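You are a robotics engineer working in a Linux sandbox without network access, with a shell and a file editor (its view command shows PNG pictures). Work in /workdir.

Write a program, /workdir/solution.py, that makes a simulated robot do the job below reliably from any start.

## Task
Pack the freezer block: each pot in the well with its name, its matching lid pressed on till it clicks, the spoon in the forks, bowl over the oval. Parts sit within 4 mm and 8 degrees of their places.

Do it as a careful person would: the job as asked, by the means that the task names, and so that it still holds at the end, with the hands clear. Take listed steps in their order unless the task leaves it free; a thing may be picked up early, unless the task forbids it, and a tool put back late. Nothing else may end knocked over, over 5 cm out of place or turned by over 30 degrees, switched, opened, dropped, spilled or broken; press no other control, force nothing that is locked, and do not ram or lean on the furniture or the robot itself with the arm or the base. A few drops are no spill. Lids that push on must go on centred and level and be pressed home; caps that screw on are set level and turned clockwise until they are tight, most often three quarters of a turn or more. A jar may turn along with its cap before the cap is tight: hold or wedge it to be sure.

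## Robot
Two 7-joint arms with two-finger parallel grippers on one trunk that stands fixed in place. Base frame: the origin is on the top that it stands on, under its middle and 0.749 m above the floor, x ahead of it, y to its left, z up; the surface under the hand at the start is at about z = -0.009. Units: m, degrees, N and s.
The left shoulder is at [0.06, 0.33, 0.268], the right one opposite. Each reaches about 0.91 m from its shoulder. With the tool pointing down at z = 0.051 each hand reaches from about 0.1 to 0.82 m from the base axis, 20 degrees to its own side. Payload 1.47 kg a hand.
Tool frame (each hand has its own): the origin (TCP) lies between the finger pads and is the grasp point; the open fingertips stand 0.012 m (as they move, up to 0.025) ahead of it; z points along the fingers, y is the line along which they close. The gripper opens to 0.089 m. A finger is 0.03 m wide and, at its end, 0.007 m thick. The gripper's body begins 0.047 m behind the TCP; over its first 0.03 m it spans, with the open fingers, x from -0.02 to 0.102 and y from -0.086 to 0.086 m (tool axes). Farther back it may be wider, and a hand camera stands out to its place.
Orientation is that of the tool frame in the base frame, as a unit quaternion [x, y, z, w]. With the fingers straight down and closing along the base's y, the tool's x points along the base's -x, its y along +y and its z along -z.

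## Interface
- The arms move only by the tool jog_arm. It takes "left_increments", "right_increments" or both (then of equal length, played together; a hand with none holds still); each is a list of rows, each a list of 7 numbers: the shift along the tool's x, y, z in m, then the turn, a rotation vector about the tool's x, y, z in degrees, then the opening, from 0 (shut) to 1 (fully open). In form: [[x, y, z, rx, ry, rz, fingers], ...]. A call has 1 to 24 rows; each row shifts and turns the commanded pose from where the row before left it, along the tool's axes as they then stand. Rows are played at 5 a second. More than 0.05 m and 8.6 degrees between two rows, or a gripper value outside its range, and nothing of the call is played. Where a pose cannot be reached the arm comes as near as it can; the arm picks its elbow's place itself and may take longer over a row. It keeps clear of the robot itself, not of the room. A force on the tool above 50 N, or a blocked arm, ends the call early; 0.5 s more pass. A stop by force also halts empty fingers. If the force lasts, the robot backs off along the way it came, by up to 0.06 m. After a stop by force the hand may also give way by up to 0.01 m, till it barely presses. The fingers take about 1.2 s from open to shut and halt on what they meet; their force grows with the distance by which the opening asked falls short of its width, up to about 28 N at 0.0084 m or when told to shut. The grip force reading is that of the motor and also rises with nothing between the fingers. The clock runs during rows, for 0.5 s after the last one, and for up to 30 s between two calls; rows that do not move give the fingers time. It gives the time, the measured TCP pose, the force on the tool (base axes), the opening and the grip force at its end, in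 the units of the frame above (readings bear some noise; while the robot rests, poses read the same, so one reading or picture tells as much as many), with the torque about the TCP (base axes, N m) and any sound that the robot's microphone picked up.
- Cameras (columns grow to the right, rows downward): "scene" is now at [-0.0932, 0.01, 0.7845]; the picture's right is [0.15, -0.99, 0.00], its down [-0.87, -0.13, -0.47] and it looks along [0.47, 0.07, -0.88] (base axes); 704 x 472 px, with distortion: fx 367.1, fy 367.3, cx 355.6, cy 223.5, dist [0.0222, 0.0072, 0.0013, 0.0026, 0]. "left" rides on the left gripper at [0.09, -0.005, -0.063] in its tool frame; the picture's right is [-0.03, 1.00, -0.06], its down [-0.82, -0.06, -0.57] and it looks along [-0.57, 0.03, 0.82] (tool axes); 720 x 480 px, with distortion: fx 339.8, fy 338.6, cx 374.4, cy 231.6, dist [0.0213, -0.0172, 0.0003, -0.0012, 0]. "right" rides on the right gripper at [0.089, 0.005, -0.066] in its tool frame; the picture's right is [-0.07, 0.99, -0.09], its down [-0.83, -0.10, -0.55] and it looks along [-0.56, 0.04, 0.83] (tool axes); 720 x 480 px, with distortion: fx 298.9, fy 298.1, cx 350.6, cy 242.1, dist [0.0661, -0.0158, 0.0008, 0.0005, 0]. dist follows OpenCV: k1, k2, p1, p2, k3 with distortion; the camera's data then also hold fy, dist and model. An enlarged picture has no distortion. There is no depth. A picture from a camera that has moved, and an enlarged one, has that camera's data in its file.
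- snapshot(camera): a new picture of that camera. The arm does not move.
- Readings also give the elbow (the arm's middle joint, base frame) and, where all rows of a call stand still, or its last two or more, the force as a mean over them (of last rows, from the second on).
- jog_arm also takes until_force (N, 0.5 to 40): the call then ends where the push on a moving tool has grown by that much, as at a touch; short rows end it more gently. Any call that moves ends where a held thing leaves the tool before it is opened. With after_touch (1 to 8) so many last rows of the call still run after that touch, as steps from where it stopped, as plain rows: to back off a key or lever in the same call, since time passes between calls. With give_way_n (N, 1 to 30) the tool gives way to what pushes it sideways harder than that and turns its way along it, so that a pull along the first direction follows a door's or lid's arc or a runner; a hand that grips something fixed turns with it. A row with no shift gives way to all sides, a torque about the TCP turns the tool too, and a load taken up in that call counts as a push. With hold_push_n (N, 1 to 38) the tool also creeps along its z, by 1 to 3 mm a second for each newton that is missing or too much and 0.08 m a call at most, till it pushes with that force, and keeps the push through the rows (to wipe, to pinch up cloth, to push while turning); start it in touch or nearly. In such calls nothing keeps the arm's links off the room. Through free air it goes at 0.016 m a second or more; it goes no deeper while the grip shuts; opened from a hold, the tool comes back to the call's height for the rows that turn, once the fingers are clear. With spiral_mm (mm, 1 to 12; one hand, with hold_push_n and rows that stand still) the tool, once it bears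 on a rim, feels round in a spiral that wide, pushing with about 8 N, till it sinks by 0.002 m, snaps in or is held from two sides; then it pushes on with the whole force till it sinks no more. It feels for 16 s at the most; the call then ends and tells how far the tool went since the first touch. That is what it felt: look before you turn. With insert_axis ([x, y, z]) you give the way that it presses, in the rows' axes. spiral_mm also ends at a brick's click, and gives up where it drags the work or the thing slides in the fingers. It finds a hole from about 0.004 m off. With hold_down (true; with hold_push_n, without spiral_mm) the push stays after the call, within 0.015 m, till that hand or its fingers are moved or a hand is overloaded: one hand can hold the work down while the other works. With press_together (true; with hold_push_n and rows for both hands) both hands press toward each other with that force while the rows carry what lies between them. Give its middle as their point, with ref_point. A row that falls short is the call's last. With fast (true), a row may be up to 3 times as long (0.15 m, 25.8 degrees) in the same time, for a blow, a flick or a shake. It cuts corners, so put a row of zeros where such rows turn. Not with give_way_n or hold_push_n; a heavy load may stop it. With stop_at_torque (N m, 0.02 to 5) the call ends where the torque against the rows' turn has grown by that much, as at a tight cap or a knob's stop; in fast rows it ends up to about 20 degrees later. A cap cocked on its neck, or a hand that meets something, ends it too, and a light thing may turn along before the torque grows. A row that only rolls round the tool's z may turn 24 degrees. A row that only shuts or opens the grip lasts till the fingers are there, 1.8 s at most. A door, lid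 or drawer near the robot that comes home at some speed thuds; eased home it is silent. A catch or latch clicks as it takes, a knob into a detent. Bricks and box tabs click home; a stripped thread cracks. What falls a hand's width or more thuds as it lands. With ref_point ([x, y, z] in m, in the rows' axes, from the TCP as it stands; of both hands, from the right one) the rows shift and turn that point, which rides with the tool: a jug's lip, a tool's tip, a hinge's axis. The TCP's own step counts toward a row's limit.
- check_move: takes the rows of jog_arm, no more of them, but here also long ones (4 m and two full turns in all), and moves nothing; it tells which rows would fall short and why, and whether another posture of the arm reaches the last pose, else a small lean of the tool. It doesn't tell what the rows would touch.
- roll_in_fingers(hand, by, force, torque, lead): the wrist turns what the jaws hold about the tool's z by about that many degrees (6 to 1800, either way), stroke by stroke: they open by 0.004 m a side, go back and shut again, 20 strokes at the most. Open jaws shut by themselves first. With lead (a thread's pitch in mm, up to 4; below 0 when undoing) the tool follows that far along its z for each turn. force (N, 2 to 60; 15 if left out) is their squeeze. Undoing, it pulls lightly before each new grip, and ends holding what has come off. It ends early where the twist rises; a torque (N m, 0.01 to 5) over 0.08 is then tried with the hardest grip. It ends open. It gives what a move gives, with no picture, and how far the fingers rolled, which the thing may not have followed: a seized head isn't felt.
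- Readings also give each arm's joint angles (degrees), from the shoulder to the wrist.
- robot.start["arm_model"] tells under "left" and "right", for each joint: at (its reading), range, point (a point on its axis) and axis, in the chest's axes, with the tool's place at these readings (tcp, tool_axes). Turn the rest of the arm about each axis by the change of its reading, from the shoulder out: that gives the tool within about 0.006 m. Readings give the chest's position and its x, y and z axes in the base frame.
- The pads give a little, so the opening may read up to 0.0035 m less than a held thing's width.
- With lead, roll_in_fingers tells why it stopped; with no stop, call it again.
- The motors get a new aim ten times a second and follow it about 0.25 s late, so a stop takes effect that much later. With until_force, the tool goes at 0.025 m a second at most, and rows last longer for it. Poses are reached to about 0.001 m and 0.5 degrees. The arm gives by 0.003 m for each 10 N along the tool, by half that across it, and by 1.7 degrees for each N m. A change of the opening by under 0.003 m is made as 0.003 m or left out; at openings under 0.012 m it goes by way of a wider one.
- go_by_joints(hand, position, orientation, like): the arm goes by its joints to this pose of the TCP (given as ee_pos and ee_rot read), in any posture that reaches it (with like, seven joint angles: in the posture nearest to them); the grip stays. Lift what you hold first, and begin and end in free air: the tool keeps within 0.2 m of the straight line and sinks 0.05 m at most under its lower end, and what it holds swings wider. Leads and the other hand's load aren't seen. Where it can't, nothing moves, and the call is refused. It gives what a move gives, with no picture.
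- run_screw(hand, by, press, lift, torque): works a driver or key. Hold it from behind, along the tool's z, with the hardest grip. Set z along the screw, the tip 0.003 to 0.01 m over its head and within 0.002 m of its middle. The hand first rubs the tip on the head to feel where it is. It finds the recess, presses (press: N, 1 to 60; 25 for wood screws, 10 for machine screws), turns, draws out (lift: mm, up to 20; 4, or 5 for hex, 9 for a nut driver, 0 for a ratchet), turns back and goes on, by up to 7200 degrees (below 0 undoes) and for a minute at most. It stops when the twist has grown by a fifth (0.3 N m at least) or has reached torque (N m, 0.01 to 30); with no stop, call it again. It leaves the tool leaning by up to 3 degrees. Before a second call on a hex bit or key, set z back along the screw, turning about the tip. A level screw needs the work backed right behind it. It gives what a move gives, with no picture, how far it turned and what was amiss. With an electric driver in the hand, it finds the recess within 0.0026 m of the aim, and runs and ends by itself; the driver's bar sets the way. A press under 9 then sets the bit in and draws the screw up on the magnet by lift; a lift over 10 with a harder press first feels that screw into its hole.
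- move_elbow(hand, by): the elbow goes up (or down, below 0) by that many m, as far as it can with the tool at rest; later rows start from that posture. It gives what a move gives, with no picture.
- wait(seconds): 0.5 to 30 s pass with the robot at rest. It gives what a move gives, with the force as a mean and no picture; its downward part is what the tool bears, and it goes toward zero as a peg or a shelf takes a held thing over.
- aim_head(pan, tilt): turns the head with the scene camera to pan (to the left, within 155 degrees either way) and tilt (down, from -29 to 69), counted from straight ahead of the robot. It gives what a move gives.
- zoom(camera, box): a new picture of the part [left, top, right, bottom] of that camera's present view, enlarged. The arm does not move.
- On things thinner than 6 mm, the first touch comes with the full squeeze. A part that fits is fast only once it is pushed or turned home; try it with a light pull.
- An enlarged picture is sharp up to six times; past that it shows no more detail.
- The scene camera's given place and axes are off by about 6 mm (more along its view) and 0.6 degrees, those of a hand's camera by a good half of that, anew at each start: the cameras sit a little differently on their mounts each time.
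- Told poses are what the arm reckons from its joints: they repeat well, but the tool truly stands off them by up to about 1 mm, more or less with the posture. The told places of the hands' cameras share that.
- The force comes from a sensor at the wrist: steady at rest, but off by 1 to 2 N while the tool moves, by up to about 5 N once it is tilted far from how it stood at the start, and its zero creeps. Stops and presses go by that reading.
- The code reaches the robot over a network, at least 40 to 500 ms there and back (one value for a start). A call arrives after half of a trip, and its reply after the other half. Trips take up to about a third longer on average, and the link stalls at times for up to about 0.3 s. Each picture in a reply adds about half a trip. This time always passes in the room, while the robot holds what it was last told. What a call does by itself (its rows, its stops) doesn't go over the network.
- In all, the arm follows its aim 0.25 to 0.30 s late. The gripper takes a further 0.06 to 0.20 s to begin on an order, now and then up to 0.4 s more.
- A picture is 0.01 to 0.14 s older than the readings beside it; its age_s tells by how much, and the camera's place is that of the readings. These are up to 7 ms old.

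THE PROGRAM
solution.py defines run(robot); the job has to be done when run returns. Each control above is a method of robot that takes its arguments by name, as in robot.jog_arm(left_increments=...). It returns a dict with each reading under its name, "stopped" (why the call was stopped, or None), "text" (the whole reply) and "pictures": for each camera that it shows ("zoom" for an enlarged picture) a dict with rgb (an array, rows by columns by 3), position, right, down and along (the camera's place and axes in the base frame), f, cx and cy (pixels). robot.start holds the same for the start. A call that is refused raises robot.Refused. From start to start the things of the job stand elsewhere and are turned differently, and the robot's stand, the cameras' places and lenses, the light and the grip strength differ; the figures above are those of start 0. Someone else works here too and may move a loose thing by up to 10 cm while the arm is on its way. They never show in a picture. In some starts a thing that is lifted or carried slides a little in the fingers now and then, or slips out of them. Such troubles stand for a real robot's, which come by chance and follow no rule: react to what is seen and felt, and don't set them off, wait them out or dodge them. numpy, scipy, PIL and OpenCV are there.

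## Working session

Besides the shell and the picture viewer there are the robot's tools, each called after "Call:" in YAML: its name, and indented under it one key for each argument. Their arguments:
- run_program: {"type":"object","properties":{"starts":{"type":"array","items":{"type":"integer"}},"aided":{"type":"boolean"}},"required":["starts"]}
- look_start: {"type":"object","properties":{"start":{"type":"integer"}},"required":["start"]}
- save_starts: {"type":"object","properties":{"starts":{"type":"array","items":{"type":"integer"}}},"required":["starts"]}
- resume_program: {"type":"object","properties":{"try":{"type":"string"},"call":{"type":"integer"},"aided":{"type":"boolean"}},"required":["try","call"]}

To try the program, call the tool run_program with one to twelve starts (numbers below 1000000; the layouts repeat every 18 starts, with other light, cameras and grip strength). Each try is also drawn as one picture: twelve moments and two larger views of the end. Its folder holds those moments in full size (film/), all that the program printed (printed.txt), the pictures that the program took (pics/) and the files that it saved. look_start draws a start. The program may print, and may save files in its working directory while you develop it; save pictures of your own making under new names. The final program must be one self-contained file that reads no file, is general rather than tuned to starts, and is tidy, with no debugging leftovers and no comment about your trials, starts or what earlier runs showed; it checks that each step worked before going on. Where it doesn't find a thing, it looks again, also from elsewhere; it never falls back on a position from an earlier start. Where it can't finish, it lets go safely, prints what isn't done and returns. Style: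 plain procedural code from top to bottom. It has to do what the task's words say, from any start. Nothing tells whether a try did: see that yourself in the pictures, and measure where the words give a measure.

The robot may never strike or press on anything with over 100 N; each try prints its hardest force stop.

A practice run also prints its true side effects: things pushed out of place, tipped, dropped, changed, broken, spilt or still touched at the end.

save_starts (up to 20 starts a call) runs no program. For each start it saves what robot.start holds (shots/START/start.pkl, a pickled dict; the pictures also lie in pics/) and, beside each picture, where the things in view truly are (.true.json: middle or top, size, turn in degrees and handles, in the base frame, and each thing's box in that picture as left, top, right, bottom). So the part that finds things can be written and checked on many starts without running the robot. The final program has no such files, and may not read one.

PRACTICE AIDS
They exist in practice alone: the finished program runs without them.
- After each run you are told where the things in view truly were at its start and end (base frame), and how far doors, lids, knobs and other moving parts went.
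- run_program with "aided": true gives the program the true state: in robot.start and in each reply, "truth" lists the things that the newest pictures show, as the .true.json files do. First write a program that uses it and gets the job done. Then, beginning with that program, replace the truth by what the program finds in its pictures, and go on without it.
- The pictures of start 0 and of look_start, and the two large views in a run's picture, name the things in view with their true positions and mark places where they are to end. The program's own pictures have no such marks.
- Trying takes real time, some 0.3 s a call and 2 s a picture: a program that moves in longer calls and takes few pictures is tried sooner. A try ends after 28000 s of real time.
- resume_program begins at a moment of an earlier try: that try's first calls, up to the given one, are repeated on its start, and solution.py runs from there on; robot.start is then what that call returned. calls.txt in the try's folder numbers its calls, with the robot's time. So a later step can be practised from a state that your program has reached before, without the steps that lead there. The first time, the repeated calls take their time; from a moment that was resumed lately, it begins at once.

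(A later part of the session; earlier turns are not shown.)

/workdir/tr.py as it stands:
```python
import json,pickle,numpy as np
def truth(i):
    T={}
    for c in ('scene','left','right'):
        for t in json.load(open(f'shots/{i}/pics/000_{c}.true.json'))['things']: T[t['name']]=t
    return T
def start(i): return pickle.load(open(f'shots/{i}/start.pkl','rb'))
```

```bash
cd /workdir; python3 -c "
from tr import *
for i in range(18):
    T=truth(i)
    o=[]
    for n,t in T.items():
        c=np.array(t['centre'][:2]); dl=np.linalg.norm(c-[.06,.33]); dr=np.linalg.norm(c-[.06,-.33])
        o.append('%s:%d/%d'%(n[:2]+n[-1],dl*100,dr*100))
    print(i,' '.join(o))
print([t for n,t in truth(2).items()][-1], list(truth(2)))
"
cat > solution.py <<'E'
import numpy as np, pickle
from scipy.spatial.transform import Rotation as Rot
def run(robot):
    S={'r':robot.start}
    def pose(h):
        r=S['r']; return np.array(r[h+'_ee_pos']),Rot.from_quat(r[h+'_ee_rot'])
    def go(h,p,R,g=1.0,**k):
        p0,R0=pose(h); d=np.array(p)-p0; rv=(R0.inv()*R).as_rotvec(degrees=True)
        n=int(max(np.linalg.norm(d)/.04,np.linalg.norm(rv)/8))+1
        rows=[];Rc=R0
        for i in range(n):
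            rows.append([*Rc.inv().apply(d/n),*(rv/n),g]); Rc=Rc*Rot.from_rotvec(rv/n,degrees=True)
        for i in range(0,n,24):
            S['r']=robot.jog_arm(**{h+'_increments':[[float(x) for x in r] for r in rows[i:i+24]]},**k)
        print(S['r']['text']); print(list(S['r']['pictures']), list(S['r']))
    def down(yaw,pitch=0): return Rot.from_euler('z',yaw,degrees=True)*Rot.from_quat([0,1,0,0])*Rot.from_euler('y',pitch,degrees=True)
    z=robot.zoom(camera='scene',box=[255,170,385,275]); print(z['text'], {k:(v if k!='rgb' else v.shape) for k,v in z['pictures']['zoom'].items()})
    go('right',[.30,-.243,.06],down(0))
    go('left',[.30,.15,.12],down(0))
    z=robot.zoom(camera='left',box=[200,0,560,240])
    go('left',[.30,.15,.10],down(90))
    go('left',[.423,.397,.09],down(0))
    go('left',[.38,.397,.05],down(0,-25))
    go('right',[.381,-.1,.05],down(0))
    go('right',[.35,-.1,.03],down(0,-25))
    print(robot.check_move(right_increments=[[-.6,0,0,0,0,0,1]]))
    print(robot.snapshot(camera='right')['text'])
E
```

```text
0 frk:31/54 cat:49/76 pet:46/60 bet:36/81 put:15/51 tot:29/88 let:54/84 wen:60/21 ord:32/33 grd:53/39 pud:68/45 yed:68/19 red:73/26 brd:51/15
1 frk:39/48 cat:50/67 pet:20/49 bet:40/69 put:23/71 tot:22/78 let:42/82 wen:60/28 ord:49/28 grd:82/48 pud:61/44 yed:31/36 red:57/21 brd:62/63
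2 frk:38/44 cat:57/50 pet:55/65 bet:48/58 put:45/75 tot:19/46 let:33/67 wen:97/52 ord:81/55 grd:62/59 pud:73/41 yed:68/21 red:54/20 brd:84/38 der:61/99
3 frk:34/50 cat:16/50 pet:25/84 bet:25/77 put:47/80 tot:15/63 let:49/68 wen:68/22 ord:40/26 grd:56/38 pud:48/57 yed:70/39 red:72/58 brd:59/62
4 frk:34/38 cat:57/70 pet:37/80 bet:52/80 put:17/72 tot:12/58 let:26/60 wen:80/27 ord:65/45 grd:60/37 pud:33/67 yed:64/19 red:62/63 brd:49/44 der:63/108
5 frk:44/28 cat:17/50 pet:39/69 bet:53/45 put:35/49 tot:57/60 let:43/51 wen:86/29 ord:78/42 pud:90/38 yed:63/40 red:71/29 brd:74/23
6 frk:40/48 cat:24/66 pet:28/40 bet:46/70 put:36/74 tot:14/54 let:53/80 wen:69/34 ord:60/27 grd:53/58 pud:75/44 yed:52/32 red:52/20 brd:65/51
7 frk:56/24 cat:31/42 pet:48/57 bet:31/37 put:46/45 tot:21/54 let:37/62 wen:101/52 ord:102/44 grd:63/45 pud:79/51 red:86/36 brd:93/55
8 frk:28/65 pet:11/59 bet:43/83 put:40/98 tot:49/77 let:51/96 wen:64/48 ord:41/27 grd:38/40 pud:52/60 yed:29/36 red:46/70 brd:53/53 der:70/121
9 frk:63/31 cat:70/46 pet:73/66 bet:26/40 put:44/24 tot:50/52 let:41/47 wen:113/57 ord:97/41 grd:80/32 pud:56/15 brd:84/45
10 frk:37/37 cat:21/65 pet:38/59 bet:49/56 put:19/54 tot:29/57 let:33/69 wen:77/33 ord:66/48 grd:56/14 pud:61/22 yed:69/41 red:54/41 brd:55/52
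11 frk:44/48 cat:53/78 pet:36/87 bet:23/79 put:49/84 tot:43/66 let:52/65 wen:46/24 ord:22/54 grd:44/31 pud:21/44 yed:36/31 red:57/34 brd:69/22
12 frk:40/36 cat:16/66 pet:18/47 bet:30/59 put:43/78 tot:41/64 let:61/55 wen:87/36 ord:71/37 grd:64/27 pud:76/16 yed:78/52 red:59/18 brd:56/46
13 frk:51/29 cat:30/43 pet:36/43 bet:21/45 put:30/63 tot:20/58 let:40/52 wen:77/15 ord:57/14 grd:87/31 pud:46/20 red:71/20 brd:84/41
14 frk:51/42 cat:17/51 pet:42/61 bet:20/71 put:30/53 tot:56/73 let:38/65 wen:90/48 ord:63/23 grd:79/56 pud:60/57 yed:48/22 red:89/35 brd:73/37
15 frk:29/50 cat:43/68 pet:24/41 bet:45/78 put:27/77 let:50/48 wen:68/33 ord:57/42 grd:36/31 pud:70/16 yed:41/38 red:55/11 brd:61/15 der:54/101
16 frk:50/39 cat:59/65 pet:26/45 bet:30/55 put:60/55 tot:44/28 let:30/71 wen:89/46 ord:90/35 grd:58/14 yed:76/33 red:65/52 brd:74/49 der:58/96
17 frk:45/46 cat:63/58 pet:10/55 bet:44/29 put:26/75 tot:40/72 let:19/59 wen:66/34 ord:59/26 grd:72/58 pud:86/35 yed:77/54 red:30/37 brd:58/11
{'name': 'desk calendar', 'centre': [0.662, 0.458, 0.059], 'size': [0.13, 0.084, 0.13], 'yaw': -38.0, 'tilt': 0, 'foot_top_z': [-0.006, 0.124]} ['freezer block', 'carrot pot', 'pea pot', 'beetroot pot', 'pumpkin pot', 'tomato pot', 'lentil pot', 'weaning spoon', 'orange pot lid', 'green pot lid', 'purple pot lid', 'yellow pot lid', 'red pot lid', 'brown pot lid', 'desk calendar']
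```

Call:
run_program:
  starts: [0]
  aided: true

```text
start 0: the program ran to its end; ended at 21 s after 11 calls; force stops 0; side effects: none; picture: runs/003_start0/film.png
truly, at the start (base frame, m): freezer block middle [0.314, 0.151, 0.01], turned -89.0 degrees; carrot pot middle [0.552, 0.25, 0.014], turned -111.0 degrees; pea pot middle [0.47, 0.12, 0.014], turned -115.0 degrees; beetroot pot middle [0.423, 0.397, 0.014], turned 172.0 degrees; pumpkin pot middle [0.085, 0.18, 0.014], turned 24.0 degrees; tomato pot middle [0.284, 0.523, 0.014], turned 6.0 degrees; lentil pot middle [0.606, 0.313, 0.014], turned 15.0 degrees; weaning spoon middle [0.262, -0.243, -0.002], turned 0.0 degrees; orange pot lid middle [0.112, 0.005, -0.003], turned -178.0 degrees; green pot lid middle [0.381, -0.1, -0.003], turned -21.0 degrees; purple pot lid middle [0.492, -0.196, -0.003], turned -132.0 degrees; yellow pot lid middle [0.25, -0.329, -0.003], turned -137.0 degrees; red pot lid middle [0.327, -0.356, -0.003], turned -17.0 degrees; brown pot lid middle [0.118, -0.186, -0.003], turned 172.0 degrees
truly, at the end (base frame, m): freezer block middle [0.314, 0.151, 0.01], turned -89.0 degrees; carrot pot middle [0.552, 0.25, 0.014], turned -111.0 degrees; pea pot middle [0.47, 0.12, 0.014], turned -115.0 degrees; beetroot pot middle [0.423, 0.397, 0.014], turned 172.0 degrees; pumpkin pot middle [0.085, 0.18, 0.014], turned 24.0 degrees; tomato pot middle [0.284, 0.523, 0.014], turned 6.0 degrees; lentil pot middle [0.606, 0.313, 0.014], turned 15.0 degrees; weaning spoon middle [0.262, -0.243, -0.002], turned 0.0 degrees; orange pot lid middle [0.112, 0.005, -0.003], turned -178.0 degrees; green pot lid middle [0.381, -0.1, -0.003], turned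 -21.0 degrees; purple pot lid middle [0.492, -0.196, -0.003], turned -132.0 degrees; yellow pot lid middle [0.25, -0.329, -0.003], turned -137.0 degrees; red pot lid middle [0.327, -0.356, -0.003], turned -17.0 degrees; brown pot lid middle [0.118, -0.186, -0.003], turned 172.0 degrees; desk calendar middle [0.671, 0.569, 0.056], turned -40.0 degrees
 row 1 (row 1: the arm is stretched; short by 0.082 m and 0.0 degrees; no clear posture reaches the last pose from here)', 'right hand would fall short': 'row 1 (row 1: the arm is stretched; short by 0.082 m and 0.0 degrees; no clear posture reaches the last pose from here)', 'truth': [{'name': 'freezer block', 'centre': [0.314, 0.151, 0.01], 'size': [0.244, 0.209, 0.038], 'yaw': -89.0, 'tilt': 0, 'foot_top_z': [-0.009, 0.028]}, {'name': 'carrot pot', 'centre': [0.552, 0.25, 0.014], 'size': [0.051, 0.051, 0.047], 'yaw': -111.0, 'tilt': 0, 'foot_top_z': [-0.009, 0.037]}, {'name': 'pea pot', 'centre': [0.47, 0.12, 0.014], 'size': [0.051, 0.051, 0.047], 'yaw': -115.0, 'tilt': 0, 'foot_top_z': [-0.009, 0.037]}, {'name': 'beetroot pot', 'centre': [0.423, 0.397, 0.014], 'size': [0.051, 0.051, 0.047], 'yaw': 172.0, 'tilt': 0, 'foot_top_z': [-0.009, 0.037]}, {'name': 'pumpkin pot', 'centre': [0.085, 0.18, 0.014], 'size': [0.051, 0.051, 0.047], 'yaw': 24.0, 'tilt': 0, 'foot_top_z': [-0.009, 0.037]}, {'name': 'tomato pot', 'centre': [0.284, 0.523, 0.014], 'size': [0.051, 0.051, 0.047], 'yaw': 6.0, 'tilt': 0, 'foot_top_z': [-0.009, 0.037]}, {'name': 'lentil pot', 'centre': [0.606, 0.313, 0.014], 'size': [0.051, 0.051, 0.047], 'yaw': 15.0, 'tilt': 0, 'foot_top_z': [-0.009, 0.037]}, {'name': 'weaning spoon', 'centre': [0.262, -0.243, -0.002], 'size': [0.142, 0.024, 0.014], 'yaw': 0.0, 'tilt': 0, 'foot_top_z': [-0.009, 0.005]}, {'name':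 'orange pot lid', 'centre': [0.112, 0.005, -0.003], 'size': [0.053, 0.053, 0.012], 'yaw': -178.0, 'tilt': 0, 'foot_top_z': [-0.009, 0.003]}, {'name': 'green pot lid', 'centre': [0.381, -0.1, -0.003], 'size': [0.053, 0.053, 0.012], 'yaw': -21.0, 'tilt': 0, 'foot_top_z': [-0.009, 0.003]}, {'name': 'purple pot lid', 'centre': [0.492, -0.196, -0.003], 'size': [0.053, 0.053, 0.012], 'yaw': -132.0, 'tilt': 0, 'foot_top_z': [-0.009, 0.003]}, {'name': 'yellow pot lid', 'centre': [0.25, -0.329, -0.003], 'size': [0.053, 0.053, 0.012], 'yaw': -137.0, 'tilt': 0, 'foot_top_z': [-0.009, 0.003]}, {'name': 'red pot lid', 'centre': [0.327, -0.356, -0.003], 'size': [0.053, 0.053, 0.012], 'yaw': -17.0, 'tilt': 0, 'foot_top_z': [-0.009, 0.003]}, {'name': 'brown pot lid', 'centre': [0.118, -0.186, -0.003], 'size': [0.053, 0.053, 0.012], 'yaw': 172.0, 'tilt': 0, 'foot_top_z': [-0.009, 0.003]}, {'name': 'desk calendar', 'centre': [0.671, 0.569, 0.056], 'size': [0.13, 0.084, 0.13], 'yaw': -40.0, 'tilt': 0, 'foot_top_z': [-0.009, 0.121]}], 'pictures': {}}
taken
```

```bash
cd /workdir; ls runs/003_start0 runs/003_start0/pics; cat runs/003_start0/calls.txt | cut -c1-150; head -c 2500 runs/003_start0/printed.txt; tail -3 runs/003_start0/printed.txt | cut -c1-400
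```

```text
runs/003_start0:
calls.txt
film
film.png
pics
printed.txt
solution.py

runs/003_start0/pics:
000_left.json
000_left.png
000_right.json
000_right.png
000_scene.json
000_scene.png
001_zoom.json
001_zoom.png
005_zoom.json
005_zoom.png
014_right.json
014_right.png
1 0.2 s zoom
2 3.0 s jog_arm
3 5.3 s jog_arm
4 5.7 s zoom
5 9.2 s jog_arm
6 12.7 s jog_arm
7 14.9 s jog_arm
8 17.7 s jog_arm
9 20.3 s jog_arm
10 20.7 s check_move
11 21.1 s snapshot
4.51 times; it has an f, cx and cy of its own {'position': array([-0.0932,  0.01  ,  0.7845]), 'right': array([ 0.1477, -0.989 ,  0.    ]), 'down': array([-0.8706, -0.13  , -0.4745]), 'along': array([ 0.4693,  0.0701, -0.8802]), 'f': 1656.4, 'cx': 512.7, 'cy': 241.4, 'age_s': 0.036, 'rgb': (474, 704, 3)}
time_s: 3.0
left_ee_pos: [0.3613, 0.2891, 0.3415]
left_ee_rot: [0.0, 1.0, 0.0, 0.0]
left_contact_force: [-0.4, -0.1, 0.0]
left_torque: [0.02, -0.06, 0.0]
left_width: 0.0887
left_grip_force: 0.1
left_joint angles: [63.3, -46.0, -35.4, 127.3, -24.7, 92.7, -144.2]
left_elbow: [0.006, 0.5049, 0.502]
right_ee_pos: [0.2993, -0.2433, 0.0599]
right_ee_rot: [0.001, 1.0, 0.001, -0.001]
right_contact_force: [0.0, -0.4, 0.2]
right_torque: [0.05, 0.01, 0.0]
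right_width: 0.0887
right_grip_force: 0.1
right_joint angles: [35.7, -24.1, -19.9, 171.2, -14.8, 32.4, -149.9]
right_elbow: [0.0099, -0.388, 0.556]
right joints allow a turn about the tool's z of: [360.0, -60.0]
chest position: [-0.0, -0.0, 0.2678]
chest axes: [[1.0, 0.0, 0.0], [0.0, 1.0, 0.0], [0.0, 0.0, 1.0]]
head pan, tilt: [8.5, 61.7]
[] ['stopped', 'text', 'time_s', 'left_ee_pos', 'left_ee_rot', 'left_contact_force', 'left_torque', 'left_width', 'left_grip_force', 'left_joint angles', 'left_elbow', 'right_ee_pos', 'right_ee_rot', 'right_contact_force', 'right_torque', 'right_width', 'right_grip_force', 'right_joint angles', 'right_elbow', "right joints allow a turn about the tool's z of", 'chest position', 'chest axes', 'head pan, tilt', 'truth', 'pictures']
time_s: 5.3
left_ee_pos: [0.2989, 0.1498, 0.1205]
left_ee_rot: [0.0, 1.0, 0.002, -0.001]
left_contact_force: [-0.5, -0.2, 0.0]
left_torque: [0.03, -0.05, 0.01]
left_width: 0.0887
left_grip_force: 0.1
left_joint angles: [72.6, -29.4, -37.4, 158.6, -23.7, 48.3, -124.7]
left_elbow: [0.0582, 0.4421, 0.5439]
right_ee_pos: [0.2997, -0.243, 0.0604]
right_ee_rot: [0.001, 1.0, 0.0, 0.0]
right_contact_force: [0.0, 0.1, 0.2]
right_torque: [-0.02, 0.0, 0.0]
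right_width: 0.0887
right_grip_force: 0.1
right_joint angles: [35.6, -24.1, -19.7, 171.2, -14.9, 32.5, -149.7]
right_elbow: [0.0099, -0.388, 0.556]
left joints allow a turn about the tool's z of: [80.0, -360.0]
chest position: [-0.0, -0.0, 0.2678]
chest axes: [[1.0, 0.0, 0.0], [0.0, 1.0, 0.0], [0.0, 0.0, 1.0]]
head pan, tilt: [8.5, 61.7]
[] ['stopped', 'text', 'time_s', 'left_ee_pos', 'left_ee_rot', 'left_contact_force', 'left_torque', 'left_width', 'left_grip_force', 'left_joint angles', 'left_elbow', 'right_ee_pos[] ['stopped', 'text', 'time_s', 'left_ee_pos', 'left_ee_rot', 'left_contact_force', 'left_torque', 'left_width', 'left_grip_force', 'left_joint angles', 'left_elbow', 'right_ee_pos', 'right_ee_rot', 'right_contact_force', 'right_torque', 'right_width', 'right_grip_force', 'right_joint angles', 'right_elbow', "right joints allow a turn about the tool's z of", 'chest position', 'chest axes', 'head 
{'stopped': None, 'text': 'right hand would fall short: row 1 (row 1: the arm is stretched; short by 0.082 m and 0.0 degrees; no clear posture reaches the last pose from here)', 'right hand would fall short': 'row 1 (row 1: the arm is stretched; short by 0.082 m and 0.0 degrees; no clear posture reaches the last pose from here)', 'truth': [{'name': 'freezer block', 'centre': [0.314, 0.151, 0.01], 
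taken
```

```bash
cd /workdir; cat > solution.py <<'E'
import numpy as np, pickle
from scipy.spatial.transform import Rotation as Rot
def run(robot):
    S={'r':robot.start}
    def pose(h):
        r=S['r']; return np.array(r[h+'_ee_pos']),Rot.from_quat(r[h+'_ee_rot'])
    def go(h,p,R,g=1.0,**k):
        p0,R0=pose(h); d=np.array(p)-p0; rv=(R0.inv()*R).as_rotvec(degrees=True)
        n=int(max(np.linalg.norm(d)/.04,np.linalg.norm(rv)/8))+1
        rows=[];Rc=R0
        for i in range(n):
            rows.append([*Rc.inv().apply(d/n),*(rv/n),g]); Rc=Rc*Rot.from_rotvec(rv/n,degrees=True)
        for i in range(0,n,24):
            S['r']=robot.jog_arm(**{h+'_increments':[[float(x) for x in r] for r in rows[i:i+24]]},**k)
        a=S['r']
        s=robot.snapshot(camera=h)
        print(p,a[h+'_ee_pos'],a[h+'_ee_rot'],a[h+'_joint angles'],a['stopped'],list(s), s['pictures'][h]['position'])
        S['r']=robot.wait(seconds=.5); print(S['r'][h+'_ee_pos'])
    def down(yaw,pitch=0): return Rot.from_euler('z',yaw,degrees=True)*Rot.from_quat([0,1,0,0])*Rot.from_euler('y',pitch,degrees=True)
    go('right',[.25,-.243,.06],down(0))
    go('right',[.262,-.22,.04],down(-90))
    go('right',[.262,-.2,.05],down(-90,-30))
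    go('left',[.27,.15,.14],down(0))
    go('left',[.22,.15,.07],down(0))
    go('left',[.23,.15,.08],down(-80))
    go('left',[.423,.397,.10],down(0))
    go('left',[.38,.397,.05],down(0,-25))
    go('right',[.381,-.1,.05],down(0))
    go('right',[.35,-.1,.03],down(0,-25))
E
```

```text
(no output)
```

Call:
run_program:
  starts: [0]

```text
start 0: the program ran to its end; ended at 45 s after 30 calls; force stops 0; side effects: none; picture: runs/004_start0/film.png
truly, at the start (base frame, m): freezer block middle [0.314, 0.151, 0.01], turned -89.0 degrees; carrot pot middle [0.552, 0.25, 0.014], turned -111.0 degrees; pea pot middle [0.47, 0.12, 0.014], turned -115.0 degrees; beetroot pot middle [0.423, 0.397, 0.014], turned 172.0 degrees; pumpkin pot middle [0.085, 0.18, 0.014], turned 24.0 degrees; tomato pot middle [0.284, 0.523, 0.014], turned 6.0 degrees; lentil pot middle [0.606, 0.313, 0.014], turned 15.0 degrees; weaning spoon middle [0.262, -0.243, -0.002], turned 0.0 degrees; orange pot lid middle [0.112, 0.005, -0.003], turned -178.0 degrees; green pot lid middle [0.381, -0.1, -0.003], turned -21.0 degrees; purple pot lid middle [0.492, -0.196, -0.003], turned -132.0 degrees; yellow pot lid middle [0.25, -0.329, -0.003], turned -137.0 degrees; red pot lid middle [0.327, -0.356, -0.003], turned -17.0 degrees; brown pot lid middle [0.118, -0.186, -0.003], turned 172.0 degrees
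truly, at the end (base frame, m): freezer block middle [0.314, 0.151, 0.01], turned -89.0 degrees; carrot pot middle [0.552, 0.25, 0.014], turned -111.0 degrees; pea pot middle [0.47, 0.12, 0.014], turned -115.0 degrees; beetroot pot middle [0.423, 0.397, 0.014], turned 172.0 degrees; pumpkin pot middle [0.085, 0.18, 0.014], turned 24.0 degrees; tomato pot middle [0.284, 0.523, 0.014], turned 6.0 degrees; lentil pot middle [0.606, 0.313, 0.014], turned 15.0 degrees; weaning spoon middle [0.331, -0.254, -0.002], turned 0.0 degrees; orange pot lid middle [0.112, 0.005, -0.003], turned -178.0 degrees; green pot lid middle [0.381, -0.1, -0.003], turned -21.0 degrees; purple pot lid middle [0.492, -0.196, -0.003], turned -132.0 degrees; yellow pot lid middle [0.25, -0.329, -0.003], turned -137.0 degrees; red pot lid middle [0.327, -0.356, -0.003], turned -17.0 degrees; brown pot lid middle [0.118, -0.186, -0.003], turned 172.0 degrees; desk calendar middle [0.671, 0.569, 0.056], turned -40.0 degrees
[0.25, -0.243, 0.06] [0.2498, -0.2433, 0.0599] [0.001, 1.0, 0.001, 0.0] [34.6, -38.0, -16.0, 179.9, -15.9, 38.1, -145.5] None ['stopped', 'text', 'taken', 'pictures'] [ 0.1598 -0.2383  0.1262]
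[0.2499, -0.2433, 0.0598]
[0.262, -0.22, 0.04] [0.262, -0.2195, 0.0405] [0.706, 0.708, -0.001, 0.001] [25.5, -23.8, 4.7, 176.7, 3.9, 27.1, -63.7] None ['stopped', 'text', 'taken', 'pictures'] [ 0.2668 -0.1297  0.1067]
[0.2623, -0.2197, 0.0404]
[0.262, -0.2, 0.05] [0.2621, -0.2005, 0.0501] [0.682, 0.684, -0.183, 0.181] [18.0, -5.6, 30.5, 156.8, -21.0, 52.8, -25.8] None ['stopped', 'text', 'taken', 'pictures'] [ 0.2667 -0.089   0.0632]
[0.2621, -0.2001, 0.0501]
[0.27, 0.15, 0.14] [0.2696, 0.1495, 0.14] [0.0, 1.0, 0.002, 0.0] [70.6, -37.0, -30.8, 160.9, -22.5, 54.4, -121.3] None ['stopped', 'text', 'taken', 'pictures'] [0.1788 0.1464 0.2034]
[0.2701, 0.1499, 0.1402]
[0.22, 0.15, 0.07] [0.2197, 0.1507, 0.0695] [0.0, 1.0, 0.002, 0.0] [70.8, -32.2, -29.3, 172.8, -24.9, 38.7, -114.7] None ['stopped', 'text', 'taken', 'pictures'] [0.1289 0.1471 0.1336]
[0.22, 0.1507, 0.0699]
[0.23, 0.15, 0.08] [0.2303, 0.1498, 0.0794] [0.643, 0.766, -0.002, 0.0] [97.3, -49.8, -61.0, 167.8, -52.9, 56.3, -175.8] None ['stopped', 'text', 'taken', 'pictures'] [0.2113 0.239  0.1432]
[0.2304, 0.1498, 0.0795]
[0.423, 0.397, 0.1] [0.4232, 0.3969, 0.1012] [-0.001, 1.0, 0.0, -0.002] [73.0, -46.4, -81.3, 143.2, -54.9, 61.0, -149.5] None ['stopped', 'text', 'taken', 'pictures'] [0.3319 0.3928 0.1648]
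[0.4229, 0.3964, 0.1011]
[0.38, 0.397, 0.05] [0.3792, 0.3969, 0.0499] [-0.001, 0.976, -0.001, 0.217] [50.1, -49.1, -90.8, 165.6, -103.7, 31.0, -129.0] None ['stopped', 'text', 'taken', 'pictures'] [0.2702 0.3933 0.0691]
[0.3797, 0.3973, 0.0501]
[0.381, -0.1, 0.05] [0.3818, -0.0996, 0.0501] [0.0, 1.0, 0.0, 0.001] [14.2, 6.0, 20.9, 144.3, -4.5, 30.1, -141.0] None ['stopped', 'text', 'taken', 'pictures'] [ 0.2914 -0.0951  0.1162]
[0.3811, -0.1, 0.0499]
[0.35, -0.1, 0.03] [0.3499, -0.1, 0.0301] [0.0, 0.977, 0.001, 0.215] [24.0, 3.8, 12.6, 154.2, -84.1, 15.3, -62.4] None ['stopped', 'text', 'taken', 'pictures'] [ 0.2405 -0.0952  0.0528]
[0.3501, -0.0999, 0.03]
```

```bash
cd /workdir; cat > mont.py <<'E'
import sys,cv2,numpy as np
def mont(out,files,cols=2,scale=1.0):
    ims=[cv2.imread(f) if isinstance(f,str) else f for f in files]
    h=max(i.shape[0] for i in ims); w=max(i.shape[1] for i in ims)
    rows=(len(ims)+cols-1)//cols
    M=np.zeros((rows*h,cols*w,3),np.uint8)
    for k,i in enumerate(ims):
        i=i.copy()
        if isinstance(files[k],str): cv2.putText(i,files[k].split('/')[-1],(3,i.shape[0]-6),0,.5,(0,255,255),1)
        M[k//cols*h:k//cols*h+i.shape[0],k%cols*w:k%cols*w+i.shape[1]]=i
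    if scale!=1: M=cv2.resize(M,None,fx=scale,fy=scale,interpolation=cv2.INTER_AREA if scale<1 else cv2.INTER_CUBIC)
    cv2.imwrite(out,M)
if __name__=='__main__': mont(sys.argv[1],sys.argv[4:],int(sys.argv[2]),float(sys.argv[3]))
E
ls runs/004_start0/pics/*.png; F=($(ls runs/004_start0/pics/*.png | tail -10)); python3 mont.py v/a.png 2 1 ${F[@]:0:6};  python3 mont.py v/b.png 2 1 ${F[@]:6:4} runs/003_start0/pics/*zoom.png
```

```text
runs/004_start0/pics/000_left.png
runs/004_start0/pics/000_right.png
runs/004_start0/pics/000_scene.png
runs/004_start0/pics/002_right.png
runs/004_start0/pics/006_right.png
runs/004_start0/pics/009_right.png
runs/004_start0/pics/013_left.png
runs/004_start0/pics/017_left.png
runs/004_start0/pics/021_left.png
runs/004_start0/pics/024_left.png
runs/004_start0/pics/028_left.png
runs/004_start0/pics/032_right.png
runs/004_start0/pics/036_right.png
```

View /workdir/v/a.png

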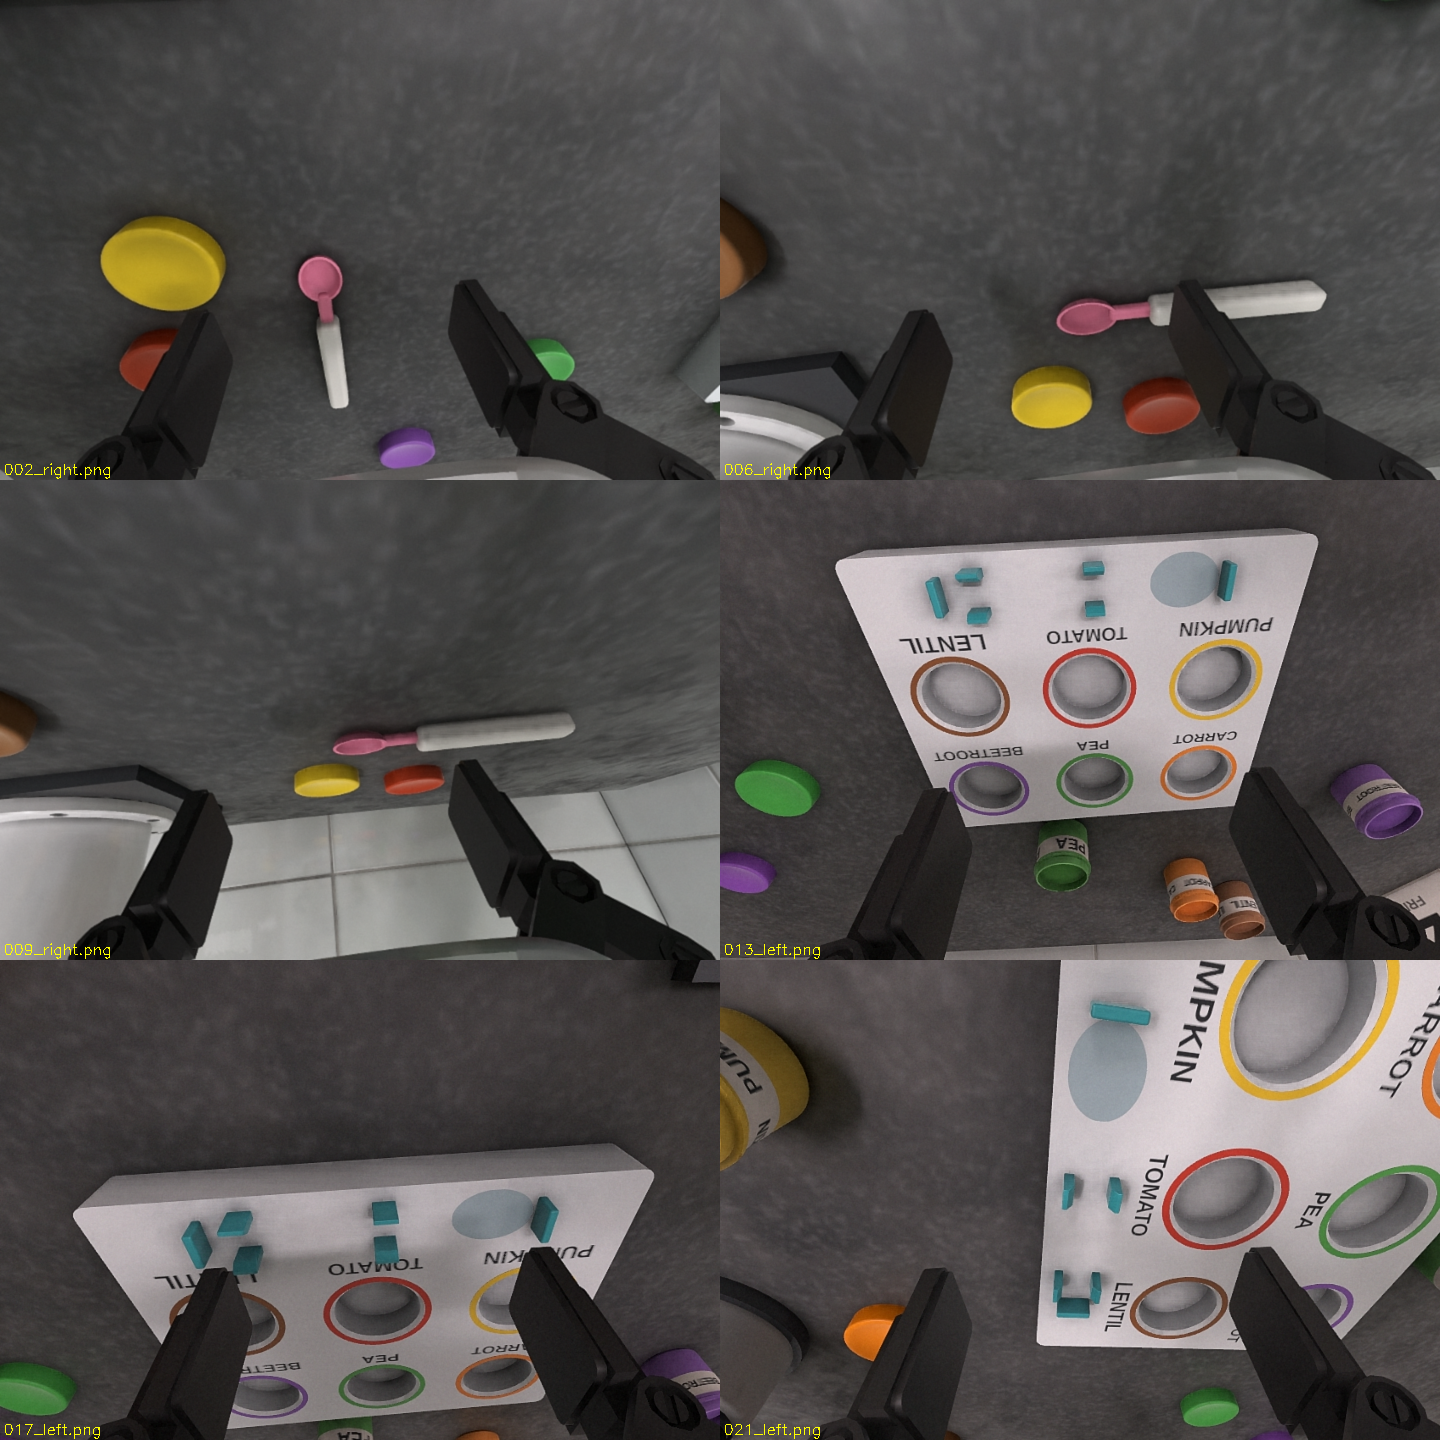

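View /workdir/v/b.png

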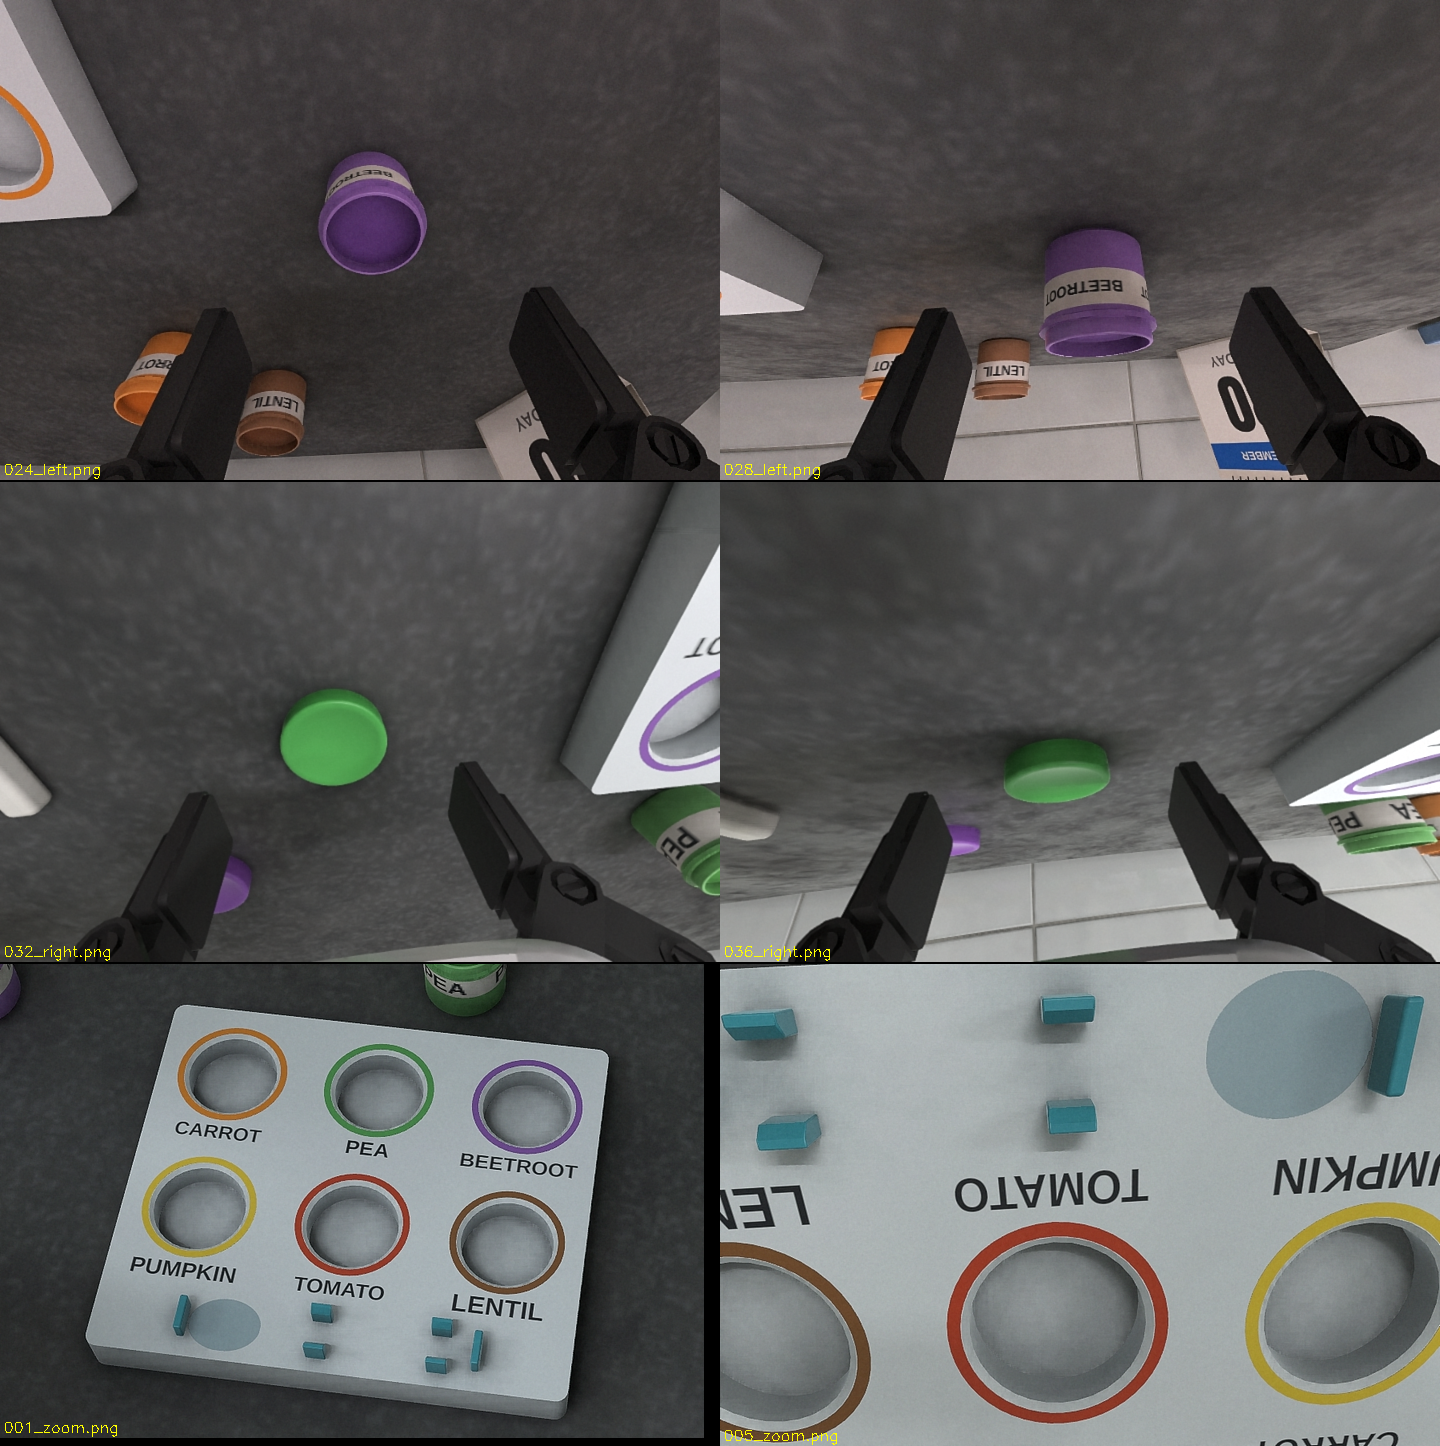

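```bash
cd /workdir; cat > xlib.py <<'E'
import numpy as np, pickle, cv2
from scipy.spatial.transform import Rotation as Rot
SH={'left':np.array([.06,.33]),'right':np.array([.06,-.33])}
S={}; LOG=[]
def pose(h):
    r=S['r']; return np.array(r[h+'_ee_pos']),Rot.from_quat(r[h+'_ee_rot'])
def down(yaw,pitch=0):
    # yaw: heading of the tool's x (camera side)
    return Rot.from_euler('z',yaw,degrees=True)*Rot.from_quat([1,0,0,0])*Rot.from_euler('y',pitch,degrees=True)
def rows_to(p0,R0,p,R,g,step=.04,ang=8):
    d=np.array(p)-p0; rv=(R0.inv()*R).as_rotvec(degrees=True)
    n=int(max(np.linalg.norm(d)/step,np.linalg.norm(rv)/ang))+1
    rows=[];Rc=R0
    for i in range(n):
        rows.append([float(x) for x in [*Rc.inv().apply(d/n),*(rv/n),g]]); Rc=Rc*Rot.from_rotvec(rv/n,degrees=True)
    return rows
def jog(h,rows,**k):
    for i in range(0,len(rows),24):
        S['r']=S['robot'].jog_arm(**{h+'_increments':rows[i:i+24]},**k)
        if S['r']['stopped']: break
    return S['r']
def go(h,p,R,g=1.0,step=.04,**k):
    return jog(h,rows_to(*pose(h),p,R,g,step)+([] if k else [[0,0,0,0,0,0,g]]),**k)
def extra(r):
    return {k:v for k,v in r.items() if not any(k.endswith(e) for e in ('ee_pos','ee_rot','force','torque','width','angles','elbow','position','axes','tilt','text','pictures','truth',"z of")) and v is not None}
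def show(h,tag=''):
    r=S['r']; print(tag,r[h+'_ee_pos'],r[h+'_joint angles'],r[h+'_contact_force'],r[h+'_width'],r[h+'_grip_force'],extra(r))
def joints(h,p,yaw,pitch=0):
    d=np.array(p[:2])-SH[h]; az=np.degrees(np.arctan2(d[1],d[0])); sg=1 if h=='right' else -1
    j7=(az-yaw+180)%360-180
    S['r']=S['robot'].go_by_joints(hand=h,position=[float(x) for x in p],orientation=down(yaw,pitch).as_quat().tolist(),like=[sg*az,0,0,120,0,70,sg*j7])
def snap(c,tag,box=None):
    r=S['robot'].snapshot(camera=c) if box is None else S['robot'].zoom(camera=c,box=box)
    pic=list(r['pictures'].values())[0]
    LOG.append((tag,c,pic,{k:v for k,v in S['r'].items() if k!='pictures'})); return pic
def run(robot):
    S['robot']=robot; S['r']=robot.start
    try: main(robot)
    finally: pickle.dump(LOG,open('log.pkl','wb')); print('.'*1500)
E
cat > x1.py <<'E'
def main(robot):
    B=np.array([.314,.151,.015])
    for h,o,yaws in (('left','right',(-155,-95,-35,25,85)),('right','left',(-60,0,60,120,180))):
        sg=1 if o=='left' else -1
        joints(o,[.33,.45*sg,.3],25*sg); show(o,'park')
        y0=yaws[2]
        joints(h,[*B[:2],.2],y0); show(h,'j')
        for y in yaws:
            go(h,[*B[:2],.17],down(y)); show(h,y); snap(h,'cal')
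        for y,pt,d in ((y0,20,.13),(y0,-15,.15),(y0-70,30,.15),(y0+70,30,.15),(y0,0,.26)):
            R=down(y,pt); go(h,B-R.apply([.02,0,d]),R); show(h,y); snap(h,'cal')
        if h=='left':
            R=down(y0,35); go(h,B-R.apply([-.04,0,.13]),R); snap(h,'top',[150,50,600,350])
            go(h,[.28,.15,.09],down(180)) if 0 else None
            go(h,[.24,.13,.08],down(90)); snap(h,'fork'); snap(h,'fork',[200,50,560,290])
            go(h,[.24,.15,.08],down(0)); snap(h,'fork'); snap(h,'fork',[150,100,600,400])
            go(h,[.24,.17,.08],down(-90)); snap(h,'fork'); snap(h,'fork',[200,50,560,290])
            go(h,[.423,.397,.11],down(-90)); snap(h,'pot'); snap(h,'pot',[260,140,490,293])
            go(h,[.423,.36,.075],down(-90,-30)); snap(h,'pot'); snap(h,'pot',[240,130,510,310])
            go(h,[.423,.36,.2],down(-90))
    h='right'
    go(h,[.381,-.1,.15],down(30)); go(h,[.381,-.1,.05],down(30)); snap(h,'lid');snap(h,'lid',[240,180,450,320])
    go(h,[.41,-.1,.04],down(0,-30)); snap(h,'lid');snap(h,'lid',[240,200,450,340])
    go(h,[.5,-.08,.06],down(30))
    for g in (1,.85,.7,.6,.5,.3,.15,0):
        jog(h,[[0,0,0,0,0,0,g]]); go(h,[.5,-.08,.025],down(30),g); show(h,'pre')
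        go(h,[.5,-.08,-.005],down(30),g,step=.0015,until_force=3); show(h,'touch%s'%g)
        jog(h,[[0,0,0,0,0,0,g]]*3); show(h,' rest')
        if g==0:
            for i in range(4): jog(h,[[0,0,.001,0,0,0,g]]+[[0,0,0,0,0,0,g]]*2); show(h,' push')
            for i in range(2): jog(h,[[0,0,0,0,0,0,g]]*2); show(h,' still')
        go(h,[.5,-.08,.04],down(30),g); show(h,' up')
    for i in range(6): jog(h,[[0.0003,0,0,0,0,0,0]]); show(h,' nudge')
    go('right',[.4,-.1,.22],down(0),1)
    go('right',[.4,-.05,.22],down(-90),1)
    go('left',[.4,.2,.27],down(90,-45))
    for g in (1,.75,.55,.3,0):
        jog(h,[[0,0,0,0,0,0,g]]); snap('left','grip',[170,60,580,333])
    go('right',[.4,-.05,.22],down(0),.55); snap('left','grip',[170,60,580,333])
    snap('scene','scene')
E
cat xlib.py x1.py > solution.py
```

```text
(no output)
```

Call:
run_program:
  starts: [0]
  aided: true

```text
start 0: the program ran to its end; ended at 243 s after 138 calls; force stops 0; side effects: none; picture: runs/005_start0/film.png
truly, at the start (base frame, m): freezer block middle [0.314, 0.151, 0.01], turned -89.0 degrees; carrot pot middle [0.552, 0.25, 0.014], turned -111.0 degrees; pea pot middle [0.47, 0.12, 0.014], turned -115.0 degrees; beetroot pot middle [0.423, 0.397, 0.014], turned 172.0 degrees; pumpkin pot middle [0.085, 0.18, 0.014], turned 24.0 degrees; tomato pot middle [0.284, 0.523, 0.014], turned 6.0 degrees; lentil pot middle [0.606, 0.313, 0.014], turned 15.0 degrees; weaning spoon middle [0.262, -0.243, -0.002], turned 0.0 degrees; orange pot lid middle [0.112, 0.005, -0.003], turned -178.0 degrees; green pot lid middle [0.381, -0.1, -0.003], turned -21.0 degrees; purple pot lid middle [0.492, -0.196, -0.003], turned -132.0 degrees; yellow pot lid middle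 [0.25, -0.329, -0.003], turned -137.0 degrees; red pot lid middle [0.327, -0.356, -0.003], turned -17.0 degrees; brown pot lid middle [0.118, -0.186, -0.003], turned 172.0 degrees
truly, at the end (base frame, m): freezer block middle [0.314, 0.151, 0.01], turned -89.0 degrees; carrot pot middle [0.552, 0.25, 0.014], turned -111.0 degrees; pea pot middle [0.47, 0.12, 0.014], turned -115.0 degrees; beetroot pot middle [0.423, 0.397, 0.014], turned 172.0 degrees; pumpkin pot middle [0.085, 0.18, 0.014], turned 24.0 degrees; tomato pot middle [0.284, 0.523, 0.014], turned 6.0 degrees; lentil pot middle [0.606, 0.313, 0.014], turned 15.0 degrees; weaning spoon middle [0.262, -0.243, -0.002], turned 0.0 degrees; orange pot lid middle [0.112, 0.005, -0.003], turned -178.0 degrees; green pot lid middle [0.381, -0.1, -0.003], turned -21.0 degrees; purple pot lid middle [0.492, -0.196, -0.003], turned -132.0 degrees; yellow pot lid middle [0.25, -0.329, -0.003], turned -137.0 degrees; red pot lid middle [0.327, -0.356, -0.003], turned -17.0 degrees; brown pot lid middle [0.118, -0.186, -0.003], turned 172.0 degrees
] [-4.2, -2.4, 9.6] 0.0 22.6 {'time_s': 208.7}
 still [0.4997, -0.0803, 0.0149] [31.1, 26.6, -1.5, 120.4, 1.6, 33.0, -1.2] [-4.1, -2.4, 9.6] 0.0 22.9 {'time_s': 210.0}
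 up [0.5003, -0.0798, 0.0359] [31.1, 23.7, -1.5, 120.7, 1.0, 35.2, -1.3] [0.1, 0.0, 0.4] 0.0 22.3 {'time_s': 211.4}
 nudge [0.5003, -0.0798, 0.0359] [31.1, 23.7, -1.5, 120.7, 1.0, 35.2, -1.3] [0.1, 0.0, 0.4] 0.0 23.1 {'time_s': 212.7}
 nudge [0.5003, -0.0798, 0.0359] [31.1, 23.7, -1.5, 120.7, 1.0, 35.2, -1.3] [0.0, -0.2, 0.2] 0.0 22.8 {'time_s': 213.8}
 nudge [0.5014, -0.0795, 0.036] [31.1, 23.8, -1.5, 120.4, 1.0, 35.3, -1.4] [0.0, 0.1, 0.2] 0.0 22.9 {'time_s': 215.0}
 nudge [0.5013, -0.0795, 0.036] [31.1, 23.8, -1.5, 120.4, 1.0, 35.3, -1.4] [-0.2, -0.1, 0.0] 0.0 22.9 {'time_s': 216.1}
 nudge [0.5013, -0.0795, 0.036] [31.1, 23.8, -1.5, 120.4, 1.0, 35.3, -1.4] [0.1, 0.0, 0.2] 0.0 22.6 {'time_s': 217.3}
 nudge [0.5013, -0.0795, 0.036] [31.1, 23.8, -1.5, 120.4, 1.0, 35.3, -1.4] [-0.1, -0.1, 0.0] 0.0 23.0 {'time_s': 218.4}
............................................................................................................................................................................................................................................................................................................................................................................................................................................................................................................................................................................................................................................................................................................................................................................................................................................................................................................................................................................................................................................................................................................................................................................................................................................................................................................................................................................................................................................................................................................................................................
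```

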